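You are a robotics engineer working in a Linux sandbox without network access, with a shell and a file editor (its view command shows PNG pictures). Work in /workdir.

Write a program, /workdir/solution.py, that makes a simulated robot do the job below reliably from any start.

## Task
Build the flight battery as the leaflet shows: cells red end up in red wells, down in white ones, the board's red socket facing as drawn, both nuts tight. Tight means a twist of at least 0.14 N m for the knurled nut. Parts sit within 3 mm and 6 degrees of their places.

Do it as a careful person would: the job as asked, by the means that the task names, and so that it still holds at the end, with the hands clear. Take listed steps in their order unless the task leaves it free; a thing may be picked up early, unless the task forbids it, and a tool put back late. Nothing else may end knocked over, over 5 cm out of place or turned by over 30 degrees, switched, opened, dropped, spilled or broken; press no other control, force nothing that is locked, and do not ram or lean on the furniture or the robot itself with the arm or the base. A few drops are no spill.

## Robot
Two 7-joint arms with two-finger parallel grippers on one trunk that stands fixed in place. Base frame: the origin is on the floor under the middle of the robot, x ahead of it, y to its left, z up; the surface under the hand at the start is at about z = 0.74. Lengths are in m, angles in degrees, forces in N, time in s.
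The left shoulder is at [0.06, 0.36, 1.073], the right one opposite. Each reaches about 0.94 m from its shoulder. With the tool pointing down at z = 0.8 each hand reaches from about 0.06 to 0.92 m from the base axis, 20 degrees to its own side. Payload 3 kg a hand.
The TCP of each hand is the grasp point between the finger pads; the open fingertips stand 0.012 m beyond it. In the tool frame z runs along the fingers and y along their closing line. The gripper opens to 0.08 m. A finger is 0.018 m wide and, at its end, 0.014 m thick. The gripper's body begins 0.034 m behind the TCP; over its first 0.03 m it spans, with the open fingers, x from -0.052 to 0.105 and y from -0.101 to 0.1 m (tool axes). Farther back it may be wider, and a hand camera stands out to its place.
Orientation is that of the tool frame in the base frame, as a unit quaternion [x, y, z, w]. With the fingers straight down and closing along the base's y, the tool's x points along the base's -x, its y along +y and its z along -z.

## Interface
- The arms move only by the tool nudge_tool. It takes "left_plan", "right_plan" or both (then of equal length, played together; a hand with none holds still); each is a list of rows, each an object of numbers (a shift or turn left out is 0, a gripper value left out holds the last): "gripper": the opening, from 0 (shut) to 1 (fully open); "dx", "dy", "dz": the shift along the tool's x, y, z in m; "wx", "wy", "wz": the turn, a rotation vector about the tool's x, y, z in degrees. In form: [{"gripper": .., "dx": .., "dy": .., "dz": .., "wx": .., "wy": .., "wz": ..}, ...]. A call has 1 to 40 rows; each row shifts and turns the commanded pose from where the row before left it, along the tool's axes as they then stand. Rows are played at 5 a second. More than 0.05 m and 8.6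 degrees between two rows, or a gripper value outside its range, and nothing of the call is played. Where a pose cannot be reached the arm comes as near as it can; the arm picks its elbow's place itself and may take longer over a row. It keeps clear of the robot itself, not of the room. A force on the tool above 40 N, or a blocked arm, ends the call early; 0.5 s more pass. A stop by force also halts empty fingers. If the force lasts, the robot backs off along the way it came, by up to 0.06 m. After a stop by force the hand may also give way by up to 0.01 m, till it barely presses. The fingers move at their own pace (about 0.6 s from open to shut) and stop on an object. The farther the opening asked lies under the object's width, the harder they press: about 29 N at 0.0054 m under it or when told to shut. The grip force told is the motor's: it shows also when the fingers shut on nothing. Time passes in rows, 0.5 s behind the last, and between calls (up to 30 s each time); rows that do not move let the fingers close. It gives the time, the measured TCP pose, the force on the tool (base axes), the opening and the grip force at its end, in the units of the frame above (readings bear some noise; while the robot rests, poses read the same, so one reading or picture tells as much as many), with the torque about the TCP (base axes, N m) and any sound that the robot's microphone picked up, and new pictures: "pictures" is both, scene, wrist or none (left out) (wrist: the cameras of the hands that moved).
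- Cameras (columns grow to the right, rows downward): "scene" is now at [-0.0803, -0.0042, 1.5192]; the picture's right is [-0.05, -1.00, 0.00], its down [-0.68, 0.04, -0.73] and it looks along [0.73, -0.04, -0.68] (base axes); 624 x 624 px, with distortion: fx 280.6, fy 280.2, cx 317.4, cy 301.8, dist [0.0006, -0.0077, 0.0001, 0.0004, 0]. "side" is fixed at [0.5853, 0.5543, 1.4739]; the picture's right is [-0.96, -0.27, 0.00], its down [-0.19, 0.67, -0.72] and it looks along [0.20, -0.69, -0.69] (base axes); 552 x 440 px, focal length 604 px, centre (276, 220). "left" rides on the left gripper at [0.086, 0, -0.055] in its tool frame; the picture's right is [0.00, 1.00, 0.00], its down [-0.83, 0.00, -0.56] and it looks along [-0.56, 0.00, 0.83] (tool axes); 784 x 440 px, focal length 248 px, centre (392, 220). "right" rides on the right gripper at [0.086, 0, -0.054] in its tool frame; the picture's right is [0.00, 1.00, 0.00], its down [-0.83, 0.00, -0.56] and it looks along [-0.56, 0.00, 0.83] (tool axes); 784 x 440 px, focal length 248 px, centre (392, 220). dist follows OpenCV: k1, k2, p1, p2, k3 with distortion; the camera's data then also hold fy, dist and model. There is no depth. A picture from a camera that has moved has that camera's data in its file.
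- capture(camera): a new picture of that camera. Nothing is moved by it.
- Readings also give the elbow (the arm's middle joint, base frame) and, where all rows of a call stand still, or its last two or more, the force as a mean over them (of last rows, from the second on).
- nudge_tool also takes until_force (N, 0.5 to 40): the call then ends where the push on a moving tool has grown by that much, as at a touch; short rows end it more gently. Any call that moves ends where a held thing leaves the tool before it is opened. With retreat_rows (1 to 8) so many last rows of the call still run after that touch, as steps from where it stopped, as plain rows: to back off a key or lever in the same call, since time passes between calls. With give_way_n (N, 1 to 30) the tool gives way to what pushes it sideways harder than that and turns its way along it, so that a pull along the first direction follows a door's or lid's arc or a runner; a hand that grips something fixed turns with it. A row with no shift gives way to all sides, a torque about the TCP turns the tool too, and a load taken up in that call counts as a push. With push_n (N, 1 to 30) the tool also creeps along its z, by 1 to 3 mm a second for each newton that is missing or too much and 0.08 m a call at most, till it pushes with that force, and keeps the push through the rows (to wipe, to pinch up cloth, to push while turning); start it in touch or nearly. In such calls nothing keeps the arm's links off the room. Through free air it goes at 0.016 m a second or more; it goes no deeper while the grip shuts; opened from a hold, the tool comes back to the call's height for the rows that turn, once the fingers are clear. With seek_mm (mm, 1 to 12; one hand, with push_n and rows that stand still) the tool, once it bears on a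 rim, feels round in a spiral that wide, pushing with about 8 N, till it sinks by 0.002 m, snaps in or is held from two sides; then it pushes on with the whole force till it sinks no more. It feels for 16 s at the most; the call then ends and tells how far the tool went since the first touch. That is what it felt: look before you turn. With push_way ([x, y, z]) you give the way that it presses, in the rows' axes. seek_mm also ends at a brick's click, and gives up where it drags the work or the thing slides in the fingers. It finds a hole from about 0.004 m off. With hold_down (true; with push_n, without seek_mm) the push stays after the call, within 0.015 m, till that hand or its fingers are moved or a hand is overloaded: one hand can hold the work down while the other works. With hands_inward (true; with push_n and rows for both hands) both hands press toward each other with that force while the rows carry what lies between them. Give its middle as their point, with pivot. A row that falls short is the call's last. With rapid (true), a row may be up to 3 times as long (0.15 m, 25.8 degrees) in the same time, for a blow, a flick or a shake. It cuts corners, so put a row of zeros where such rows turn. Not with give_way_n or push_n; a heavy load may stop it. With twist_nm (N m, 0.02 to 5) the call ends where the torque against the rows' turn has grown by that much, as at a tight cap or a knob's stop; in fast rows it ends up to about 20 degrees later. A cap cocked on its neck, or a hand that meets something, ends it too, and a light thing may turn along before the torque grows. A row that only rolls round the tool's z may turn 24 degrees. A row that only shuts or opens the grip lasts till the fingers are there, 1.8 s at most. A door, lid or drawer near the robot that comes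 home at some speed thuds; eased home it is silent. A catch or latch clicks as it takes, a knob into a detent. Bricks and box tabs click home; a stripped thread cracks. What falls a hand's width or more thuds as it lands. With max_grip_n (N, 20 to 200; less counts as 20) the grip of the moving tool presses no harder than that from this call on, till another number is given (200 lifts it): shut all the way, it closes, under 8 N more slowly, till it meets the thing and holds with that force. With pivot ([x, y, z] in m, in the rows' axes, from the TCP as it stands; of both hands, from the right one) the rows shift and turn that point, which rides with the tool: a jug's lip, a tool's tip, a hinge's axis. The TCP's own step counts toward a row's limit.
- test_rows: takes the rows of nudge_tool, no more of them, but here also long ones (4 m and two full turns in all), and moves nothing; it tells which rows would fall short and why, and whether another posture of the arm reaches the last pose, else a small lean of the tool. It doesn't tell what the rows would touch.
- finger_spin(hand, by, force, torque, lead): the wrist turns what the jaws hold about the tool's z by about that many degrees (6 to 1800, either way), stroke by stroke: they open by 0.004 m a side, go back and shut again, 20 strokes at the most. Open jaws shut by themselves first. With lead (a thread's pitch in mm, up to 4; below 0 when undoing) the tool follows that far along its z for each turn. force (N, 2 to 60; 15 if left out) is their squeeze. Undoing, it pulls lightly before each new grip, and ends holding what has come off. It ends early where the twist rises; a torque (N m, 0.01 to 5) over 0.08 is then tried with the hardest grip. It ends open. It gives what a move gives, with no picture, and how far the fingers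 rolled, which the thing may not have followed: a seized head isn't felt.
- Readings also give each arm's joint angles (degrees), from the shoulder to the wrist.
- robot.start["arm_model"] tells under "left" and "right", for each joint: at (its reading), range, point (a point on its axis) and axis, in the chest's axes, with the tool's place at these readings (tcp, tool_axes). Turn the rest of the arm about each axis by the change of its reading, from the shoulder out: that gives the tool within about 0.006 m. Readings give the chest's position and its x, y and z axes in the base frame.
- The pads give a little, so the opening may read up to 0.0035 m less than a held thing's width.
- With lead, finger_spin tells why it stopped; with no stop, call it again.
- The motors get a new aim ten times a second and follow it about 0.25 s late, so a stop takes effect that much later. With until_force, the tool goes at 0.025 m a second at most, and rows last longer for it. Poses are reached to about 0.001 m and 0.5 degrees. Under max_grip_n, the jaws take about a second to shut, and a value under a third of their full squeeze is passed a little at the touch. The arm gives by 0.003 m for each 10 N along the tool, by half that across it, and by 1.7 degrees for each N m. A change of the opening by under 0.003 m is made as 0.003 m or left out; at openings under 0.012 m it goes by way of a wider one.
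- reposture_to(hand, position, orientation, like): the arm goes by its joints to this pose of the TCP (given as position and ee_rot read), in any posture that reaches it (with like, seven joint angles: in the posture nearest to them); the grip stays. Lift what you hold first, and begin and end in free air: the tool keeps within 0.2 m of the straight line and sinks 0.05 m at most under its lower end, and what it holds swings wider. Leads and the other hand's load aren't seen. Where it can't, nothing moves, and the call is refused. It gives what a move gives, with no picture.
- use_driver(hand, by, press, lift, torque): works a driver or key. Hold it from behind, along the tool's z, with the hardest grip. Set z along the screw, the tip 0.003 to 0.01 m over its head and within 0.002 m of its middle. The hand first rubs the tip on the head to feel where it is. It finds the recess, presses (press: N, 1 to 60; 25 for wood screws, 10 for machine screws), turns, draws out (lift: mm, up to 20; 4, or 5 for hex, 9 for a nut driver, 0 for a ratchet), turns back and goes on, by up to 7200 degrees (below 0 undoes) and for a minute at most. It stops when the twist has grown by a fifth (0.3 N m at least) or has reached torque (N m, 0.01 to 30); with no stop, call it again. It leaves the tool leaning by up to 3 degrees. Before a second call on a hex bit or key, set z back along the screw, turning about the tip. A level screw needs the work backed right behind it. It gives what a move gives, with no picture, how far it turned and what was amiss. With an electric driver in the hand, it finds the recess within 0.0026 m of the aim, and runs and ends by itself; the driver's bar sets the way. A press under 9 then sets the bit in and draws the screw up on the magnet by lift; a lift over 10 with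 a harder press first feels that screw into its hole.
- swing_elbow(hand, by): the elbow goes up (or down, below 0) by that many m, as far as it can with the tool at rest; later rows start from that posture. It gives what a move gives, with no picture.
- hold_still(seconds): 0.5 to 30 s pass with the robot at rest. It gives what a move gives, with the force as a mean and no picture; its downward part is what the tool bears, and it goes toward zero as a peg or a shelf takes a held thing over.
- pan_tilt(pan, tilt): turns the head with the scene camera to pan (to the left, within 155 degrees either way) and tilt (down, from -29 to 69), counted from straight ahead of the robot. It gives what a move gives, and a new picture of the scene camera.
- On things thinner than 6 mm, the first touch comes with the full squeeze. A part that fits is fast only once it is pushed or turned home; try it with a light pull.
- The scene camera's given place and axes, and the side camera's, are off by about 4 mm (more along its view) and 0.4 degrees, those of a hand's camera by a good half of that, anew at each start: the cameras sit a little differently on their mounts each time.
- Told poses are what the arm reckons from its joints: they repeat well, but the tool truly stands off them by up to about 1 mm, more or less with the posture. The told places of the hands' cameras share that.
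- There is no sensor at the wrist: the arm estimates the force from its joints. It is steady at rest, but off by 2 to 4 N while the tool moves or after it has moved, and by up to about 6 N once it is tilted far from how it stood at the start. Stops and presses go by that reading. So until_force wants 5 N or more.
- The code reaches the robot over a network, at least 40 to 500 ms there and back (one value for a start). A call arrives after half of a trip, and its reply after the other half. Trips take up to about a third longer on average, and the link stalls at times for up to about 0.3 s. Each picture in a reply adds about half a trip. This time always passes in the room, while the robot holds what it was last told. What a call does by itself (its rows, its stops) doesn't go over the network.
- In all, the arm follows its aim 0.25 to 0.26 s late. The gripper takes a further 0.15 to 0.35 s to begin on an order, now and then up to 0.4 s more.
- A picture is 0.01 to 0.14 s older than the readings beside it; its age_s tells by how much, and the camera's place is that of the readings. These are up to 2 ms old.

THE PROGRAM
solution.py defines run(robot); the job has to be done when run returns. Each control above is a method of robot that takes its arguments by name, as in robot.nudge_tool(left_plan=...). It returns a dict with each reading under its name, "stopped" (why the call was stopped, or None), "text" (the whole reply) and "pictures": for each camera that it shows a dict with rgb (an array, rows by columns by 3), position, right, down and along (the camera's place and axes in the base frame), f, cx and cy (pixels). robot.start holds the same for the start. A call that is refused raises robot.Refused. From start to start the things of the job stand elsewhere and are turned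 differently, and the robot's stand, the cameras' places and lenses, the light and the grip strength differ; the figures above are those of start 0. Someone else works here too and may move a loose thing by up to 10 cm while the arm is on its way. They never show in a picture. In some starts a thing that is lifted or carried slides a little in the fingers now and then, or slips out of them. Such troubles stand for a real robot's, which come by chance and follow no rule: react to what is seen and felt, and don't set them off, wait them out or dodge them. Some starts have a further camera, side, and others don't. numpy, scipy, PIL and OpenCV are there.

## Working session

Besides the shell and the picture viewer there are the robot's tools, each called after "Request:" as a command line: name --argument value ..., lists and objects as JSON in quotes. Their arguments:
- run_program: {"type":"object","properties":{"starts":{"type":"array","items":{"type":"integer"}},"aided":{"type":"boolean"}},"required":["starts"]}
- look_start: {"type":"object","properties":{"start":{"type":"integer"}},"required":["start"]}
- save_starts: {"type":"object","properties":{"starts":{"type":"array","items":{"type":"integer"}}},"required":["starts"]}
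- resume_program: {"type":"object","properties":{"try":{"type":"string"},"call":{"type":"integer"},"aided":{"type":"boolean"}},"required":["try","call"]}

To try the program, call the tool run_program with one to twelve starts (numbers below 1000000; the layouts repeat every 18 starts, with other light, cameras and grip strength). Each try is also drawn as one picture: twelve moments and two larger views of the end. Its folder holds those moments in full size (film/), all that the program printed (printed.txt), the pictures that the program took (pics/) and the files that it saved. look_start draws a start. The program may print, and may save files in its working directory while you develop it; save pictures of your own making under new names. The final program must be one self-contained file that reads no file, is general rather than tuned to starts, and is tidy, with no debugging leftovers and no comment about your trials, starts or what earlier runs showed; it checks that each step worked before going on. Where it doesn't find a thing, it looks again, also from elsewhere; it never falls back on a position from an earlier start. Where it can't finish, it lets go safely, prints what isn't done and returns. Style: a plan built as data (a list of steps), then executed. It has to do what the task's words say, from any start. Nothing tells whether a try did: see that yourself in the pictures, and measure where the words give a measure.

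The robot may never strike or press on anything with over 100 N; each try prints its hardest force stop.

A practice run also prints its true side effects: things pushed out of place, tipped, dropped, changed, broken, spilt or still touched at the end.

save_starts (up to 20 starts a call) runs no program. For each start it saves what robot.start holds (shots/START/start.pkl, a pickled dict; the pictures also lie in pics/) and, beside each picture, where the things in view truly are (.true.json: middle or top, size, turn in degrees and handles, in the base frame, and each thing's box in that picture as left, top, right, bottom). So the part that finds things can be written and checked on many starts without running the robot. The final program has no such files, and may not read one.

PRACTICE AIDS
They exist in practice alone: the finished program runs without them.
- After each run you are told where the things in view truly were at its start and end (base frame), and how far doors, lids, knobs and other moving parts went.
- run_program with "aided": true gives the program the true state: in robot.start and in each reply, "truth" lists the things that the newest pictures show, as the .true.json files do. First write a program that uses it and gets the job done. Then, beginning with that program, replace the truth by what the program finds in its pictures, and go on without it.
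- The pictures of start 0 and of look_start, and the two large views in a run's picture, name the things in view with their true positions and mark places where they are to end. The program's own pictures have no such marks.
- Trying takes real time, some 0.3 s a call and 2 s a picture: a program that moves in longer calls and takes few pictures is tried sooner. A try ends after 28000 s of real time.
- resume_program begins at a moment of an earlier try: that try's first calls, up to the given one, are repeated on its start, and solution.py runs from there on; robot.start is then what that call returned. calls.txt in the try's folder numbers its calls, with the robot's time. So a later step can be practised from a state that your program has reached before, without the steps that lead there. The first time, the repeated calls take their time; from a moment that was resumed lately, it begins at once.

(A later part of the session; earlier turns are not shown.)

```bash
cd /workdir && cat src/d_bench.py
```

```text
# ------------------------------------------------------------------- bench

WINDOW, GRID = (0.40, 1.14, -0.62, 0.54), 0.005
HEAP_HEIGHT, LEAFLET_HEIGHT, LEAFLET_SLOPE = 0.016, 0.27, 2.75
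SEEN, WELL_SEEN = 0.45, 0.65        # qualities of a fit
FAR_REACHES, NEAR_REACHES = (6, 4, 3, 2, 2), (9, 6, 4, 2, 2)
NEARBY = [shift(x * MM, y * MM) for x, y in ((0, 0), (5, 0), (-5, 0), (0, 5), (0, -5))]


@dataclass(eq=False)
class Part:
    rest: Rest
    pose: np.ndarray        # in the base frame, or in the tool's while it is held
    quality: float = 1.0    # how well it was seen
    askew: bool = False     # whether it leans on something

    @property
    def name(self):
        return self.rest.name

    @property
    def solids(self):
        return self.rest.solids

    @property
    def foot(self):
        return self.pose @ inverse(self.rest.lie)


def nearest_rest(name, frame):
    """The rest that a part in this pose comes nearest to, and the pose rolled to suit it if the part is round."""
    if name in ("cell", "nut"):
        axis = frame[:3, 2]
        frame = flat(*frame[:3, 3], heading(axis)) @ turn("y", np.degrees(np.arccos(axis[2].clip(-1, 1))))
    return max((rest for rest in RESTS if rest.name == name), key=lambda rest: frame[2, :3] @ rest.lie[2, :3]), frame


def sighting(views, guess, others, reaches):
    """A part as the views nearest to it show it, if it is about where it is guessed to be."""
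    upright = np.abs(guess.rest.lie[2, :3])
    spread = (4, 4, 4, 6, 6, 6) if guess.askew else (*(4 - 3.7 * upright), *(0.01 + 6 * upright))
    facing = [view for view in views if view.within(view.project(guess.pose[:3, 3]))]
    fits = sorted((fit([view], guess.solids, guess.pose, spread, others, reaches)
                   for view in sorted(facing, key=lambda view: distance(view.eye, guess.pose))[:3]),
                  key=lambda result: -result.quality)
    if not fits:
        return replace(guess, quality=0.0)
    seen = replace(guess, pose=fits[0].pose, quality=np.mean([result.quality for result in fits[:2]]))
    if seen.askew:
        seen.rest, seen.pose = nearest_rest(seen.name, seen.pose)
        seen.quality -= 0.1     # the freer fit has to be plainly the better one
    return seen


def best_of(parts):
    return max(parts, key=lambda part: part.quality)


class Bench:
    """What is known of the table and of the things on it."""

    def __init__(self):
        self.parts = []         # all that rest on the table, the pack among them
        self.pack = None        # the base, with all that is built onto it
        self.built = []         # the seats that are filled
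        self.grid = table_grid(WINDOW, GRID)
        self.heights = np.zeros(self.grid.shape[:2])    # of the things that are no parts
        self.top = np.ones(self.grid.shape[:2], bool)   # the stretch of table that the kit lies on
        self.sleeves = []
        self.mapped = False

    @staticmethod
    def at(layer, points):
        index = ((points[..., :2] - WINDOW[::2]) / GRID).round().astype(int).clip(0, np.array(layer.shape) - 1)
        return layer[index[..., 0], index[..., 1]]

    def named(self, name):
        return [part for part in self.parts if part.name == name]

    def wanted(self, name):
        """How many such parts are not built in yet."""
        return KIT[name] - sum(seat.name == name for seat in self.built)

    def missing(self):
        return [name for name in KIT if len(self.named(name)) < self.wanted(name)]

    def fill(self, seat, filled=True):
        """Notes whether a seat holds its part."""
        self.built = [each for each in self.built if each is not seat] + [seat] * filled
        solids = sum((each.solids for each in self.built), BASE)
        self.pack.rest = replace(self.pack.rest, solids=solids, top=solids)

    def things(self, *but):
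        """The models of the resting parts with their poses."""
        return [(part.solids, part.pose) for part in self.parts if part not in but]

    def obstacles(self, *but):
        """Points on the resting parts and on all that is no part."""
        heaps = (self.grid + self.heights[..., None] * (0, 0, 1))[::2, ::2][self.heights[::2, ::2] > 0]
        things = self.things(*but) + [(SLEEVE, foot) for foot in self.sleeves]
        return np.vstack([heaps, *(apply(frame, surface(solids)) for solids, frame in things)])

    def footprint(self, things):
        """How far each grid point is from the things, seen from above."""
        taken = np.zeros(self.grid.shape[:2], np.uint8)
        for solids, frame in things:
            cells = ((apply(frame, surface(solids))[:, :2] - WINDOW[::2]) / GRID).round().astype(np.int32)
            cv2.fillConvexPoly(taken, cv2.convexHull(cells[:, ::-1].copy()), 1)
        return ndimage.distance_transform_edt(taken == 0) * GRID if things else np.ones(taken.shape)

    def free_space(self, *but):
        """How far each grid point is from the parts, from all that is no part and from the table's edge."""
        return np.minimum(self.footprint(self.things(*but)),
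                          GRID * ndimage.distance_transform_edt(self.top & (self.heights == 0)))

    def on_pack(self, frame):
        local = apply(inverse(self.pack.pose), frame[:3, 3]) / MM
        return self.pack in self.parts and BASE[0].outside(local) < 0

    def resting(self, rest, foot):
        """A part that rests flat at this place, on the table or on the plate that is there."""
        if rest.name == "base" or not self.mapped:
            on_plate = rest.name == "cell"
        else:
            on_plate = self.at(self.heights, foot[:3, 3]) > 0 or self.on_pack(foot)
        return Part(rest, flat(*foot[:2, 3], TABLE + on_plate * PLATE * MM, heading(foot[:3, 0])) @ rest.lie)

    def look_for(self, part, view):
        """A resting part as a close view shows it: at its place, else near it, else leaning there."""
        others = self.things(part)
        if part is self.pack:
            return self.look_for_pack([view], others, NEAR_REACHES)
        guess = part if part.askew else self.resting(part.rest, part.foot)
        seen = sighting([view], guess, others, NEAR_REACHES)
        if seen.quality < WELL_SEEN:
            seen = best_of(sighting([view], replace(guess, pose=by @ guess.pose), others, NEAR_REACHES)
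                           for by in NEARBY)
        if seen.quality < WELL_SEEN:
            seen = best_of([seen, sighting([view], replace(seen, askew=True), others, NEAR_REACHES)])
        return seen

    def look_for_pack(self, views, others, reaches):
        """The pack as the views show it: at its place, else farther off, and by its plate if something covers it."""
        pack, veiled = self.pack, replace(self.pack.rest, solids=VEILED, top=VEILED, period=180)
        seen = sighting(views, self.resting(pack.rest, pack.pose), others, reaches)
        if seen.quality < WELL_SEEN:
            window = np.repeat(pack.pose[:2, 3], 2) + (-0.2, 0.2, -0.2, 0.2)
            for foot in [by @ pack.pose for by in NEARBY] + scan(views, veiled, window, lambda points: True, 3):
                foot = foot @ turn("z", 180 * (foot[:3, 0] @ pack.pose[:3, 0] < 0))
                whole, plate = (sighting(views, self.resting(rest, foot), others, reaches)
                                for rest in (pack.rest, veiled))
                seen = best_of([seen, whole, Part(pack.rest, plate.pose, min(plate.quality - 0.2, SEEN + 0.03))])
        return seen

    def read(self, views):
        """Finds the parts anew, and maps the table unless that is done."""
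        regions = [plain_regions(view) for view in views]
        bare, seen = np.any([(known * plain > 0.5, known > 0) for plain, known in (
            view.from_above(np.sign(numbers), self.grid) for view, numbers in zip(views, regions))], 0)
        likely = (ndimage.distance_transform_edt(~bare) * GRID < 0.055) & ndimage.binary_dilation(~bare)
        if self.mapped:
            likely = self.heights < 0.04
        self.parts = []
        for name in KIT:
            self.parts += self.find(views, name, likely)
            if not self.parts:
                return
            self.pack = self.parts[0]
        if not self.mapped:
            self.map_table(views, regions, seen & ~bare)

    def find(self, views, name, likely):
        """The parts of this name: those that rest flat and, if they are too few, those that lean or lie higher."""
        wanted, others = self.wanted(name), self.things(*self.parts[1:])
        if name == "base" and self.built:
            return self.distinct([self.look_for_pack(views, others, FAR_REACHES)])
        rests = [rest for rest in RESTS if rest.name == name]
        beside_pack = likely & (self.footprint(others) > 0)
        guesses = [self.resting(rest, foot) for rest in rests if wanted for foot in scan(
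            views, rest, WINDOW, functools.partial(self.at, beside_pack), wanted + 2, (name == "cell") * 2 * MM)]
        found = self.distinct([sighting(views, guess, others, FAR_REACHES) for guess in guesses])
        if self.mapped and name != "base" and sum(part.quality > WELL_SEEN for part in found) < wanted:
            guesses = self.strays(views, rests[0], functools.partial(self.at, likely & self.top), wanted + 3)
            found = self.distinct(found + [sighting(views, guess, others, NEAR_REACHES) for guess in guesses])
        return found[:wanted]

    def strays(self, views, rest, allowed, most):
        """Guesses at parts that have fallen onto other things."""
        masked = [view.behind(self.things(*self.parts[1:])) for view in views]
        if rest.name == "cell":
            return [Part(*nearest_rest("cell", frame), askew=True)
                    for frame in leaning_cells(masked, WINDOW, allowed, most)]
        return [Part(rest, foot, askew=True) for level in (5, 12, 22, 45, 73)
                for foot in scan(views, rest, WINDOW, allowed, 2, level * MM)]

    @staticmethod
    def distinct(parts):
        kept = []
        for part in sorted(parts, key=lambda part: -part.quality):
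            if part.quality > SEEN and all(distance(part.pose, rival.pose) > 0.017 for rival in kept):
                kept.append(part)
        return kept

    def map_table(self, views, regions, covered):
        """Takes what covers the table for the holder if cells stand on it, else for a heap as steep as a leaflet."""
        ring = apply(self.pack.pose, [turn("z", yaw)[:3, 0] * 0.09 for yaw in range(0, 360, 2)])
        votes = np.zeros(self.grid.shape[:2])
        for view, numbers in zip(views, regions):
            around, known = view.from_above(numbers, ring[None])
            around = around[(known > 0) & (around > 0)].round().astype(int)
            if len(around):
                table = (numbers == np.bincount(around).argmax()).astype(np.float32)
                votes += np.prod(view.from_above(table, self.grid), 0)
        top = np.zeros(votes.shape, np.uint8)
        cv2.fillConvexPoly(top, cv2.convexHull(cv2.findNonZero((votes > 1.5).astype(np.uint8))), 1)
        self.top, cells = top > 0, self.named("cell")
        self.sleeves = [cell.foot for cell in cells]
        group = tuple(disc(*cell.pose[:2, 3] / MM, CELL_WIDTH, 0, 0) for cell in cells)
        from_cells = self.footprint([(group, pose())] if cells else [])
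        covered = ndimage.binary_opening(covered & (self.footprint(self.things(*cells)) > 0.012), np.ones((6, 6)))
        heaps = covered & (from_cells > 0.03)
        slopes = LEAFLET_SLOPE * GRID * (ndimage.distance_transform_edt(heaps) - 1)
        self.heights = np.where(heaps, slopes.clip(HEAP_HEIGHT, LEAFLET_HEIGHT), (from_cells < 0.013) * PLATE * MM)
```

```bash
cd /workdir && cat src/e_arms.py src/f_planning.py
```

```text
# -------------------------------------------------------------------- arms

SIDE = {"left": 1, "right": -1}
FULL_OPENING = 0.08
STILL = {"dz": 0.0}
PLAIN_POSTURE = [0, 12, 0, 105, 0, 62, 0]


class Setback(Exception):
    """A step went wrong in a way that another attempt may mend."""


def other(hand):
    return "right" if hand == "left" else "left"


def shoulder(hand):
    return np.array([0.06, 0.36 * SIDE[hand], 1.073])


def lean_and_yaw(hand, tool):
    """A tool's lean from straight down, as a rotation vector, and its yaw as the wrist winds to it."""
    x, y, z = tool[:3, 2]
    lean = unit(np.array([y, -x, 0])) * np.degrees(np.arctan2(np.hypot(x, y), -z))
    upright = (rotated(-lean) @ tool)[:3, 0]
    middle = unwound_yaw(hand, tool[:3, 3])
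    return lean, middle + wrap(heading(-upright) - middle)


def unwound_yaw(hand, position):
    """The yaw at which the wrist is in the middle of its range."""
    return heading(position - shoulder(hand)) - 45 * SIDE[hand]


def poses_between(hand, start, end, stride):
    """Tool poses along the straight way, close enough together to be rows."""
    (lean, yaw), (last_lean, last_yaw) = lean_and_yaw(hand, start), lean_and_yaw(hand, end)
    angle = np.linalg.norm(last_lean - lean) + abs(last_yaw - yaw)
    count = int(max(distance(start, end) / stride, angle / 8)) + 1
    return [pose(start[:3, 3] + t * (end[:3, 3] - start[:3, 3])) @ rotated(lean + t * (last_lean - lean))
            @ downward((0, 0, 0), yaw + t * (last_yaw - yaw)) for t in np.arange(1, count + 1) / count]


def row(start, end):
    values = *apply(inverse(start), end[:3, 3]), *rotation_between(start, end)
    return dict(zip(("dx", "dy", "dz", "wx", "wy", "wz"), map(float, values)))


def jaws(opening):
    return {"gripper": opening / FULL_OPENING}


class Arms:
    """Both arms with their cameras, as the latest reply tells them."""

    def __init__(self, robot):
        self.robot, self.reply = robot, robot.start
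        self.mounts, self.balances, self.calibrated = {}, {}, set()
        for hand in HANDS:
            picture = robot.start["pictures"][hand]
            eye = pose(picture["position"], np.column_stack([picture[axis] for axis in ("right", "down", "along")]))
            self.mounts[hand] = inverse(self.tool(hand)) @ eye

    def tool(self, hand):
        return pose(self.reply[f"{hand}_position"], Rotation.from_quat(self.reply[f"{hand}_ee_rot"]).as_matrix())

    def opening(self, hand):
        return self.reply[f"{hand}_gripper_width"]

    def view(self, hand):
        """The picture that came with the latest reply."""
        return View(self.reply["pictures"][hand], self.tool(hand), self.mounts[hand],
                    self.opening(hand), self.balances.get(hand, np.ones(3)))

    def calibrate(self):
        """Learns from the latest pictures where the cameras really sit and what they make of the grey table."""
        for hand in HANDS:
            view = self.view(hand)
            if hand not in self.balances:
                colours, known = view.from_above(view.rgb, table_grid((0.58, 0.82, -0.3, 0.2), 0.01))
                grey = np.median(colours[known > 0], axis=0)
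                self.balances[hand] = grey.mean() / grey
            if hand not in self.calibrated and (mount := true_mount(view)) is not None:
                self.mounts[hand] = mount
                self.calibrated.add(hand)

    def unwind(self, hand):
        """Brings a shoulder that has twisted itself back to a plain posture, with the tool where it is."""
        joints = self.reply[f"{hand}_joint angles"]
        if abs(joints[2]) > 35 or joints[1] < -10:
            with contextlib.suppress(self.robot.Refused):
                self.reply = self.robot.reposture_to(hand=hand, position=self.reply[f"{hand}_position"],
                                                     orientation=self.reply[f"{hand}_ee_rot"], like=PLAIN_POSTURE)

    def rows(self, hand, way, stride=0.04):
        """The rows that lead from where the tool stands through the poses of the way."""
        poses = [self.tool(hand)]
        for end in way:
            poses += poses_between(hand, poses[-1], end, stride)
        return [row(a, b) for a, b in itertools.pairwise(poses)]

    def play(self, plans, look=False, **options):
        """Plays each hand's rows; tells whether they were stopped."""
        length = max(map(len, plans.values())) + look
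        for first in range(0, length, 40):
            last = min(first + 40, length)
            self.reply = self.robot.nudge_tool(
                **{f"{hand}_plan": (rows + [STILL] * length)[first:last] for hand, rows in plans.items()},
                pictures="wrist" if look and last == length else "none", **options)
            if self.reply["stopped"]:
                return True
        return False


# ---------------------------------------------------------------- planning

PITCHES = (0, -8, -16, -24, -32, -40, 8, 16)
WORK_SPOT = np.array([0.63, 0.0])
HOVER = TABLE + 0.11        # the height of an empty hand that looks at a part


@dataclass(frozen=True, eq=False)
class Seat:
    """Where a part is to go, in the pack's frame."""
    name: str
    place: np.ndarray
    turns: tuple    # the turns about its upright axis that will do
    entry: float    # how far above its place it first meets something, in millimetres
    thread: float = 0.0     # how far it is then screwed down

    @property
    def model(self):
        return nearest_rest(self.name, self.place)[0].solids

    @property
    def solids(self):
        """What the part adds to the pack's model; a nut may be anywhere on the thread."""
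        model = (disc(0, 0, NUT_WIDTH, -self.thread, NUT_HEIGHT),) if self.thread else self.model
        return tuple(solid.placed(self.place) for solid in model)


@dataclass(frozen=True, eq=False)
class Grasp:
    hand: str
    part: Part
    grip: Grip
    yaw: float
    pitch: float

    @property
    def tool(self):
        height = self.grip.tips * MM + tips_below(self.pitch)
        return self.part.foot @ downward((self.grip.x * MM, self.grip.y * MM, height), self.yaw, self.pitch)

    @property
    def in_hand(self):
        return inverse(self.tool) @ self.part.pose


def tips_below(pitch):
    """How far the fingertips reach below the TCP."""
    return 0.012 * np.cos(np.radians(pitch)) + 0.009 * np.sin(np.radians(abs(pitch)))


def strain(hand, tool):
    """How hard a pose is for the arm: about 0 if it is easy, infinite if it is out of reach."""
    back = shoulder(hand) - apply(tool, (0, 0, -0.207))
    spare = 0.719 - np.linalg.norm(back - 0.088 * unit(back - (back @ tool[:3, 2]) * tool[:3, 2]))
    wound = abs(lean_and_yaw(hand, tool)[1] - unwound_yaw(hand, tool[:3, 3]))
    if spare < 0.008 or wound > 152:
        return np.inf
    return max(0.04 - spare, 0) * 60 + (wound / 120) ** 4 + max(-tool[1, 3] * SIDE[hand], 0) * 5


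def clearance(solids, frame, points):
    local = apply(inverse(frame), points) / MM
    local = local[(np.abs(local[:, :2]) < 150).all(1)]
    return min(solid.gap(local).min(initial=100) for solid in solids if solid.filled) * MM


def lowest(solids, frame):
    return min(apply(frame, solid.corners() * MM)[:, 2].min() for solid in solids)


def room(tool, opening, obstacles):
    """How far the hand stays from the obstacles, and its body from the table."""
    fingers = finger_solids(round(opening, 3))
    if lowest(fingers, tool) < TABLE + MM:
        return -np.inf
    return min(clearance(fingers + HAND_BODY, tool, obstacles), lowest(HAND_BODY, tool) - TABLE)


def pose_cost(hand, tool, opening, obstacles, least):
    cost = strain(hand, tool)
    if np.isinf(cost):
        return cost
    gap = room(tool, opening, obstacles)
    return cost + max(0.012 - gap, 0) * 400 if gap >= least else np.inf


def best_placing(hand, part, in_hand, width, place, turns, obstacles):
    """The least costly way to put a held part in its place: its cost and the part's pose."""
    centre = flat(*place[:3, 3], heading(place[:3, 0]))
    closing = (inverse(centre) @ place @ inverse(in_hand))[:3, 1]
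    square = 0 if part.name not in ("cell", "nut") or abs(place[2, 2]) < 0.5 else 90 - heading(closing)
    poses = [centre @ turn("z", square + yaw) @ inverse(centre) @ place for yaw in turns]
    return min(((pose_cost(hand, final @ inverse(in_hand), width + 0.003, obstacles, -0.001), final)
                for final in poses), key=lambda option: option[0])


def handovers_needed(in_hand, place):
    """How often a held cell has to change hands until its free end is the one that goes down."""
    if in_hand[:3, 2] @ in_hand[:3, 3] * place[2, 2] > 0:
        return 1
    return 0 if abs(in_hand[2, 2]) > 0.6 else 2


def grasps(part, obstacles, least=0.002):
    """The grasps of a part that leave the hand so much room, with their costs, the best first."""
    options = []
    for hand, grip, pitch in itertools.product(HANDS, part.rest.grips, PITCHES):
        for yaw in grip.yaws:
            grasp = Grasp(hand, part, grip, yaw, pitch)
            cost = pose_cost(hand, grasp.tool, grip.opening * MM, obstacles, least)
            if cost < np.inf and strain(hand, lifted(grasp.tool, HOVER)) < np.inf:
                options.append((cost + abs(pitch) / 8 + grip.cost, grasp))
    return sorted(options, key=lambda option: option[0])


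def best_grasp(bench, parts, place, turns, shunned):
    """The best way to take one of the parts for this place, unlike the shunned tool poses; None if there is none.

    If no grasp will do for the place, any is given by which the part can be taken elsewhere.
    """
    best, least = None, np.inf
    for margin in (0.002, -0.003):
        for part in parts:
            obstacles = bench.obstacles(part)
            for cost, grasp in grasps(part, obstacles, margin):
                if cost >= least:
                    break
                cost += 15 * sum(distance(tool, grasp.tool) < 0.02 and angle_between(tool, grasp.tool) < 25
                                 for tool in shunned)
                changes = handovers_needed(grasp.in_hand, place) if part.name == "cell" else 0
                cost += 50 * changes or min(best_placing(grasp.hand, part, grasp.in_hand, grasp.grip.width * MM,
                                                         place, turns, obstacles)[0], 200)
                if cost < least:
                    best, least = grasp, cost
        if best:
            return best
    return None


def spot_cost(frame, askew):
    return 20 * np.linalg.norm(frame[:2, 3] - WORK_SPOT) + 80 * max(frame[0, 3] - 0.71, 0) + askew / 20


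def free_places(bench, part, yaws):
    """Poses on the table in which the part has room, with their costs, the best first."""
    space, options = bench.free_space(part), []
    outline = apply(part.rest.lie, surface(part.solids[:2])[::3])
    for (x, y, _), yaw in itertools.product(table_grid((0.51, 0.78, -0.24, 0.25), 0.015).reshape(-1, 3), yaws):
        foot = flat(x, y, TABLE, yaw)
        gap = bench.at(space, apply(foot, outline)).min()
        if gap > 0.012:
            options.append((spot_cost(foot, abs(yaw - 90)) + max(0.05 - gap, 0) * 60, foot @ part.rest.lie))
    return sorted(options, key=lambda option: option[0])


def nut_turner(pack, stud):
    """The hand for the nut on this stud, and the yaw at which its camera points away from the pack."""
    outward = pack[:3, 0] * np.sign(stud)
    return "left" if outward[1] > 0 else "right", heading(-outward)


def over_nut(pack, stud, yaw, pitch=0.0):
    return downward(apply(pack, (stud * MM, 0, (NUT_SEAT + 2.5) * MM + tips_below(pitch))), yaw, pitch)


def work_cost(pack, obstacles, takings):
    """How much a pack standing there would hinder the work on its nuts and the taking of the flat parts."""
    cost = 0.0
    for stud in STUDS:
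        hand, yaw = nut_turner(pack, stud)
        middle = unwound_yaw(hand, pack[:3, 3])
        tools = [over_nut(pack, stud, yaw, -45)] + [over_nut(pack, stud, middle + by) for by in (-120, -40, 40, 120)]
        cost += np.mean([pose_cost(hand, tool, 0.03, obstacles, 0.008) for tool in tools])
    block = apply(pack, surface((Solid(0, 0, 114, 58, 15, 40, STUD_TOP),)))
    for options in takings:
        least = options[0][0] + 20
        for price, grasp in options:
            if price < least:
                least = min(least, price + max(0.025 - clearance(HAND_BODY, grasp.tool, block), 0) * 400)
        cost += least - options[0][0]
    return cost


def work_spot(bench):
    """The pose in which the pack is best built; None if there is no room for it."""
    base, best, least = bench.pack, None, np.inf
    takings = [grasps(part, bench.obstacles(base, part))[:20]
               for part in bench.parts if part.name not in ("base", "cell")]
    obstacles, askew = bench.obstacles(base), abs(heading(base.pose[:3, 0]) % 180 - 90)
    options = [(spot_cost(base.pose, askew) - 1.5, base.pose)] if askew < 30 else []
    for cost, pack in options + free_places(bench, base, (90, 75, 105, 60, 120))[:150]:
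        if cost < least:
            cost += work_cost(pack, obstacles, filter(None, takings))
            if cost < least:
                best, least = pack, cost
    return best


def handover_poses(bench, giver, in_hand):
    """Both hands' poses at which a cell, held level, goes from one to the other end first."""
    obstacles, side = bench.obstacles(), SIDE[giver]
    free_end = np.sign(in_hand[:3, 2] @ in_hand[:3, 3])
    level = [turn("x", 90 * side * free_end) @ turn("z", roll) for roll in range(0, 360, 10)]

    def oddness(cell):
        lean, yaw = lean_and_yaw(giver, shift(*WORK_SPOT, 1.0) @ cell @ inverse(in_hand))
        return np.linalg.norm(lean) + abs(yaw) / 2

    cell, space, options = min(level, key=oddness), bench.free_space(), []
    for point in table_grid((0.52, 0.7, -0.16, 0.17), 0.04).reshape(-1, 3):
        middle = pose(point + (0, 0, 0.21))
        giving = middle @ cell @ inverse(in_hand)
        taking = middle @ shift(y=-side * (CELL_END - 7) * MM) @ turn("x", 90 * side) @ downward((0, 0, 0))
        cost = pose_cost(giver, giving, 0.04, obstacles, 0.015) + pose_cost(other(giver), taking, 0.04, obstacles, 0.015)
        options.append((cost - 40 * min(bench.at(space, point), 0.1), giving, taking))
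    cost, giving, taking = min(options, key=lambda option: option[0])
    return (giving, taking) if cost < np.inf else None


def route(hand, start, goal, opening, load, obstacles):
    """The lowest way up, across and down that leaves the hand and its load room; None if there is none."""
    def clear(tool):
        if load:
            frame = tool @ load.pose
            if min(clearance(load.solids, frame, obstacles), lowest(load.solids, frame) - TABLE) < 0.01:
                return False
        return room(tool, opening, obstacles) > 0.01

    for level in TABLE + np.array((0.07, 0.09, 0.11, 0.13, 0.16, 0.2, 0.26, 0.34)):
        up, over = lifted(start, level), lifted(goal, level)
        nearer = (min(up[0, 3], over[0, 3]) - 0.08, *(up + over)[1:3, 3] / 2)
        for turning in ([], [pose(up[:3, 3], over[:3, :3])], [pose(over[:3, 3], up[:3, :3])],
                        [pose(nearer, up[:3, :3]), pose(nearer, over[:3, :3])]):
            way = [up, *turning, over]
            if all(strain(hand, tool) < np.inf for tool in turning) and clear(up) and clear(over) and all(
                    clear(tool) for a, b in itertools.pairwise(way) for tool in poses_between(hand, a, b, 0.015)):
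                return [*way, goal]
    return None
```

```bash
cd /workdir && cat src/g_job.py
```

```text
# --------------------------------------------------------------------- job

SURVEYS = (((0.53, 0.20, 1.08, -10), (0.70, 0.18, 1.08, -5), (0.58, 0.32, 1.07, 0)),
           ((0.50, 0.14, 1.05, 5), (0.62, 0.15, 1.06, 10), (0.72, 0.30, 1.07, 5)))
PARKING = (0.64, 0.46, 1.07)
TOUCH = 7.0         # newtons
AIMS = ((0, 0), (0, 0), (1.1, 0), (-1.1, 0), (0, 1.1), (0, -1.1), (2.2, 0), (-2.2, 0))     # millimetres
THREAD_PITCH = 0.0007
RUN_DOWN = 7        # strokes of three quarters of a turn; they leave a nut just above the board
LEAST_STROKES, MOST_STROKES = 13, 30    # of the short ones that seat it and draw it tight
TIGHT_GRIP = 40     # newtons; the pads slip on a nut before its thread can strip
TWIST = 0.2         # newton metres that a tight nut has to withstand


def roll_rows(degrees, lead=THREAD_PITCH):
    count = int(abs(degrees) / 23) + 1
    return [{"wz": degrees / count, "dz": lead * degrees / count / 360}] * count


class Job:
    """The actions that the plan is made of."""

    def __init__(self, robot):
        self.arms, self.bench = Arms(robot), Bench()
        self.held = dict.fromkeys(HANDS)
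        self.tried = []     # the grasps of the present step
        self.depths = {}    # how far below its seat's place each part was last seen

    # ---- moving

    def move(self, hand, *way, stride=0.04, opening=None, **options):
        """Goes through the poses of the way; with until_force, tells whether a touch ended it."""
        rows = self.arms.rows(hand, way, min(stride, 0.016) if self.held[hand] else stride)
        if opening is not None:
            rows[0] |= jaws(opening)
        stopped = self.arms.play({hand: rows}, **options)
        self.check_hold(hand)
        if stopped and "until_force" not in options:
            raise Setback(f"the {hand} arm was stopped: {self.arms.reply['stopped']}")
        tool = self.arms.tool(hand)
        if not stopped and (distance(tool, way[-1]) > 0.005 or angle_between(tool, way[-1]) > 4):
            raise Setback(f"the {hand} arm fell short")
        return stopped

    def feel(self, hand, goal, what):
        """Goes gently to a goal where nothing should be in the way."""
        start = self.arms.tool(hand)
        if self.move(hand, goal, stride=0.005, until_force=TOUCH + 2):
            self.move(hand, start, stride=0.01)
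            raise Setback(f"the fingers met something on their way to the {what}")

    def check_hold(self, hand):
        part = self.held[hand]
        if part and "left the tool" in (self.arms.reply["stopped"] or ""):
            self.arms.play({hand: [STILL] * 5})
        if part and self.arms.opening(hand) < min(grip.width for grip in part.rest.grips) * MM / 2:
            self.held[hand] = None
            raise Setback(f"the {part.name} slipped out of the {hand} hand")

    def set_jaws(self, hand, opening):
        self.arms.play({hand: [jaws(opening)]})

    def shut_on(self, hand, width, what, **options):
        """Shuts the jaws, and opens them again if there is nothing of that width between them."""
        opening = self.arms.opening(hand)
        self.arms.play({hand: [jaws(0)]}, **options)
        if abs(self.arms.opening(hand) - width * MM) > 0.003:
            self.set_jaws(hand, min(opening, FULL_OPENING))
            raise Setback(f"the fingers missed the {what}")

    def travel(self, hand, goal, opening=None, **options):
        """Goes up, across and down to the goal, clear of all that is known."""
        width = max(opening or 0, self.arms.opening(hand))
        way = route(hand, self.arms.tool(hand), goal, width, self.held[hand], self.bench.obstacles())
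        if way is None:
            raise Setback(f"no clear way for the {hand} hand")
        if opening is not None:
            self.move(hand, way.pop(0))
        self.move(hand, *way, opening=opening, **options)

    def rise(self, hand, **options):
        tool = self.arms.tool(hand)
        self.move(hand, lifted(tool, max(HOVER, tool[2, 3] + 0.035)), stride=0.015, **options)

    def park(self, hand):
        goal = downward(np.multiply(PARKING, (1, SIDE[hand], 1)))
        if distance(self.arms.tool(hand), goal) > 0.02:
            self.travel(hand, goal)
        self.arms.unwind(hand)

    # ---- looking

    def view(self, hand):
        view, part = self.arms.view(hand), self.held[hand]
        return view.behind([(part.solids, view.tool @ part.pose)]) if part else view

    def look_around(self, stops):
        views = []
        for x, y, z, pitch in stops:
            goals = {hand: downward((x, y * SIDE[hand], z), 0, pitch) for hand in HANDS}
            plans = {hand: self.arms.rows(hand, [lifted(self.arms.tool(hand), z), goals[hand]]) for hand in HANDS}
            for rows in plans.values():
                rows[-1] |= jaws(FULL_OPENING)
            if self.arms.play({hand: rows + [STILL] * 2 for hand, rows in plans.items()}, look=True):
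                raise Setback(f"the arms were stopped: {self.arms.reply['stopped']}")
            self.arms.calibrate()
            views += [self.arms.view(hand) for hand in HANDS]
        return views

    def survey(self):
        """Finds all parts, from further places if one is missing."""
        views = []
        for stops in SURVEYS:
            views += self.look_around(stops)
            self.bench.read(views)
            if not self.bench.missing():
                break
        self.stand_clear()
        if not self.bench.named("base"):
            raise Setback("the base is nowhere to be seen")
        self.bench.mapped = self.bench.mapped or not self.bench.missing()

    def locate(self, part, hand):
        """Corrects the pose of a resting part by the hand's latest picture."""
        seen, was = self.bench.look_for(part, self.view(hand)), part.pose
        if seen.quality < SEEN:
            raise Setback(f"the {part.name} is not where it was")
        same_rest = seen.rest is part.rest
        part.rest, part.pose, part.askew = seen.rest, seen.pose, seen.askew
        if distance(was, part.pose) > 0.015 or not same_rest:
            raise Setback(f"the {part.name} has moved")

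    def measure(self, hand):
        """Corrects how the held part sits in the hand by the latest picture."""
        view, part = self.arms.view(hand), self.held[hand]

        def fitted(slide, spread):
            axes = np.abs(part.pose[:3, :3].T)
            return fit([view], part.solids, view.tool @ shift(z=slide * MM) @ part.pose,
                       (*axes @ spread[:3], *axes @ spread[3:]), self.bench.things(), NEAR_REACHES)

        result = fitted(0, (1, 0.3, 0.4, 0.4, 0.7, 1.5))
        if result.quality < 0.8:
            slid = best_of(fitted(slide, (3, 0.5, 3, 1.5, 4, 2)) for slide in (0, 4, 8, 12, -4))
            result = slid if slid.quality > result.quality + 0.08 else result
        if result.quality < 0.4:
            raise Setback(f"the {part.name} has shifted in the {hand} hand")
        part.pose = inverse(view.tool) @ result.pose

    # ---- handling

    def pick(self, grasp):
        hand, part = grasp.hand, grasp.part
        self.tried.append(grasp.tool)
        self.park(other(hand))
        self.travel(hand, lifted(grasp.tool, max(HOVER, grasp.tool[2, 3] + 0.05)), grasp.grip.opening * MM, look=True)
        self.locate(part, hand)
        self.move(hand, lifted(grasp.tool, self.arms.tool(hand)[2, 3]))
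        self.feel(hand, grasp.tool, part.name)
        self.shut_on(hand, grasp.grip.width, part.name)
        self.bench.parts.remove(part)
        self.take(hand, part, grasp.tool)

    def take(self, hand, part, tool):
        """Notes a part as held; the fingers have drawn it to their middle along their closing line."""
        now = self.arms.tool(hand)
        part.pose = shift(y=-apply(inverse(now), tool[:3, 3])[1]) @ inverse(now) @ part.pose
        self.held[hand], part.askew = part, False

    def release(self, hand):
        """Lets go; gives the part, with its pose in the base frame."""
        part, self.held[hand] = self.held[hand], None
        part.pose = self.arms.tool(hand) @ part.pose
        self.set_jaws(hand, min(self.arms.opening(hand) + 0.0045, FULL_OPENING))
        return part

    def set_down(self, hand, places, turns):
        """Puts the held part on the table, in the first of the places that the hand can serve."""
        part, obstacles = self.held[hand], self.bench.obstacles()
        for place in places:
            cost, final = best_placing(hand, part, part.pose, self.arms.opening(hand), place, turns, obstacles)
            if cost < np.inf:
                goal = final @ inverse(part.pose)
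                self.travel(hand, raised(goal, 0.025))
                self.move(hand, raised(goal, -0.006), stride=0.004, until_force=TOUCH)
                self.bench.parts.append(self.release(hand))
                self.rise(hand)
                return
        raise Setback(f"no room to set the {part.name} down")

    def put_aside(self, hand):
        """Puts the held part down wherever there is room, the way up that is easiest for the hand."""
        part = self.held[hand]
        if part is not self.bench.pack:
            part.rest, _ = nearest_rest(part.name, turn("y", 180) @ part.pose)
        places = [place for _, place in free_places(self.bench, part, (90,))]
        self.set_down(hand, places[:60], (0, 180) if part.rest.period else ALL_ROUND[::2])

    def hand_over(self, giver):
        """Passes the held cell to the other hand, which takes it by its free end."""
        taker, cell = other(giver), self.held[giver]
        poses = handover_poses(self.bench, giver, cell.pose)
        if poses is None:
            raise Setback("no room to turn the cell over")
        giving, taking = poses
        self.travel(giver, giving, look=True)
        self.measure(giver)
        frame = self.arms.tool(giver) @ cell.pose
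        free_end = np.sign(cell.pose[:3, 2] @ cell.pose[:3, 3])
        taking[:3, 3] = apply(frame, (0, 0, free_end * (CELL_END - 7) * MM))
        self.travel(taker, taking @ shift(z=-0.07), 0.04)
        self.check_hold(giver)
        self.feel(taker, taking, "cell")
        self.shut_on(taker, CELL_WIDTH, "cell")
        self.held[giver], cell.pose = None, frame
        self.take(taker, cell, taking)
        self.set_jaws(giver, 0.04)
        self.move(giver, self.arms.tool(giver) @ shift(z=-0.07), stride=0.02)
        self.park(giver)
        return taker

    def insert(self, hand, seat):
        """Lowers the held part onto its seat, aiming by the hand's camera; gives its pose in the pack."""
        part, pack = self.held[hand], self.bench.pack
        cost, final = best_placing(hand, part, part.pose, self.arms.opening(hand), pack.pose @ seat.place,
                                   seat.turns, self.bench.obstacles())
        if cost == np.inf:
            raise Setback(f"the {hand} hand can't put the {part.name} in as it holds it")
        place = inverse(pack.pose) @ final

        def above(height, aim=(0, 0)):
            tool = raised(pack.pose @ place @ inverse(part.pose), height * MM)
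            return pose(turn("z", heading(tool[:3, 1]) - 90)[:3, :2] @ aim * MM) @ tool

        def look_again():
            self.measure(hand)
            self.locate(pack, hand)

        over_studs = STUD_TOP + 14 - lowest(part.solids, place) / MM
        self.travel(hand, above(over_studs), look=True)
        look_again()
        self.move(hand, above(over_studs))
        for aim in AIMS:
            self.move(hand, above(seat.entry + 6), stride=0.005, until_force=TOUCH + 2, look=True)
            look_again()
            self.move(hand, above(seat.entry + 3, aim), above(-3, aim), stride=0.003, until_force=TOUCH, look=True)
            if self.arms.tool(hand)[2, 3] < above(max(1.5, seat.entry / 4))[2, 3]:
                return place
        raise Setback(f"the {part.name} doesn't go home")

    def seated(self, hand, seat):
        """Whether the hand's latest picture shows the seat's part in its place; notes it either way."""
        bench = self.bench
        bench.fill(seat)
        try:
            self.locate(bench.pack, hand)
        finally:
            bench.fill(seat, False)
        place, others = bench.pack.pose @ seat.place, bench.things(*bench.named(seat.name))
        seen = best_of(fit([self.view(hand)], seat.model, raised(place, -depth * MM), (0.6, 0.6, 1, 1, 1, 1), others)
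                       for depth in np.arange(0, seat.thread + 1, 2))
        x, y, z = (seen.pose - place)[:3, 3] / MM
        if seen.quality < SEEN or seen.count < 12 or np.hypot(x, y) > 2.5 or not -seat.thread - 2 < z < 2:
            return False
        bench.parts = [part for part in bench.parts if part is bench.pack or distance(part.pose, place) > 0.01]
        bench.fill(seat)
        self.depths[seat] = -z * MM
        return True

    def inspect(self, seat):
        """Looks whether a part has come to sit on the seat."""
        spot = apply(self.bench.pack.pose, (*seat.place[:2, 3], (STUD_TOP + 45) * MM))
        hand = "left" if spot[1] > 0 else "right"
        self.park(other(hand))
        self.travel(hand, downward(spot), 0.06, look=True)
        return self.seated(hand, seat)

    # ---- the steps

    def set_up_base(self):
        """Moves the base to where both hands can work on it."""
        base, spot = self.bench.pack, work_spot(self.bench)
        if spot is None:
            raise Setback("no room to work on the base")
        if spot is not base.pose:
            grasp = best_grasp(self.bench, [base], spot, (0, 180), self.tried)
            if grasp is None:
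                raise Setback("the base can't be taken")
            self.pick(grasp)
            self.set_down(grasp.hand, [spot], (0, 180))
            self.move(grasp.hand, raised(self.arms.tool(grasp.hand), 0.02), look=True)
            self.locate(base, grasp.hand)

    def mount(self, seat):
        """Fetches a part, first of all one that has fallen onto the pack, and puts it on its seat."""
        if self.tried and self.inspect(seat):
            return
        parts = self.bench.named(seat.name)
        parts = [part for part in parts if self.bench.on_pack(part.pose)] or parts
        grasp = best_grasp(self.bench, parts, self.bench.pack.pose @ seat.place, seat.turns, self.tried)
        if grasp is None:
            raise Setback(f"no {seat.name} can be taken")
        hand = grasp.hand
        self.pick(grasp)
        while seat.name == "cell" and handovers_needed(self.held[hand].pose, seat.place):
            hand = self.hand_over(hand)
        self.insert(hand, seat)
        self.release(hand)
        self.rise(hand, look=True)
        if not self.seated(hand, seat):
            raise Setback(f"the {seat.name} is not in its place")

    def screw_on(self, seat):
        """Puts a nut on its stud and turns it down in long strokes, while it still runs freely."""
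        self.mount(seat)
        pack, stud = self.bench.pack, seat.place[0, 3] / MM
        hand, _ = nut_turner(pack.pose, stud)

        def start(height=0.0):
            yaw = unwound_yaw(hand, apply(pack.pose, seat.place[:3, 3])) + 135
            return raised(over_nut(pack.pose, stud, yaw), height)

        self.park(other(hand))
        self.travel(hand, start(0.035), 0.03, look=True)
        self.locate(pack, hand)
        self.move(hand, start(0.035))
        self.feel(hand, start(0.002), "nut")
        depth = self.depths[seat] + 0.4 * MM if self.depths[seat] > MM else 0
        for _ in range(RUN_DOWN - round(depth / (THREAD_PITCH * 0.75))):
            self.move(hand, start(0.002), start())
            self.shut_on(hand, NUT_WIDTH, "nut")
            self.arms.play({hand: roll_rows(270) + [STILL, jaws(0.03)] + roll_rows(-270, 0)}, look=True)
            self.locate(pack, hand)
        self.rise(hand, look=True)
        if not self.seated(hand, seat) or self.depths[seat] < (seat.thread - 2) * MM:
            raise Setback("the nut has not gone down its stud")

    def tighten(self, stud):
        """Turns a nut until the pads slip on it, while the other hand holds the pack by the other nut."""
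        pack = self.bench.pack
        turner, _ = nut_turner(pack.pose, stud)
        self.park(turner)
        for hand, x, pitch, twist in ((other(turner), -stud, -45, 180), (turner, stud, 0, 32)):
            def goal(height=0.0):
                return raised(over_nut(pack.pose, x, nut_turner(pack.pose, stud)[1] + twist, pitch), height)

            self.travel(hand, goal(0.035), 0.034, look=True)
            self.locate(pack, hand)
            self.move(hand, goal(0.035))
            self.feel(hand, goal(), "nut")
            self.shut_on(hand, NUT_WIDTH, "nut", max_grip_n=TIGHT_GRIP)
        start = self.arms.tool(turner)

        def stroke(rows, **options):
            stopped = self.arms.play({turner: rows}, **options)
            now = self.arms.tool(turner)
            angle = rotation_between(start, now)[2]
            self.arms.play({turner: [jaws(0.028), row(now, start @ turn("z", angle)), *roll_rows(-angle, 0), STILL]})
            self.shut_on(turner, NUT_WIDTH, "nut")
            return stopped

        def resists():
            return all(stroke([{"wz": 3.0}] * 8, twist_nm=TWIST) for _ in range(3))

        for count in range(1, MOST_STROKES + 1):
            stroke(roll_rows(64))
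            if count >= LEAST_STROKES and resists():
                break
        else:
            raise Setback("the nut doesn't come tight")
        for hand in (turner, other(turner)):
            self.set_jaws(hand, 0.034)
            self.rise(hand)
            self.park(hand)

    def stand_clear(self):
        for hand in HANDS:
            self.park(hand)

    def let_go(self):
        """Frees both hands, setting down what they carry, and takes them out of the way."""
        for hand in sorted(HANDS, key=lambda hand: self.held[hand] is not None):
            if self.held[hand]:
                self.put_aside(hand)
            elif self.arms.tool(hand)[2, 3] < 1.0:
                self.set_jaws(hand, min(self.arms.opening(hand) + 0.006, FULL_OPENING))
                tool = self.arms.tool(hand)
                self.move(hand, tool @ shift(z=-0.05) if tool[2, 2] > -0.3 else raised(tool, 0.035), stride=0.015)
            self.park(hand)
```

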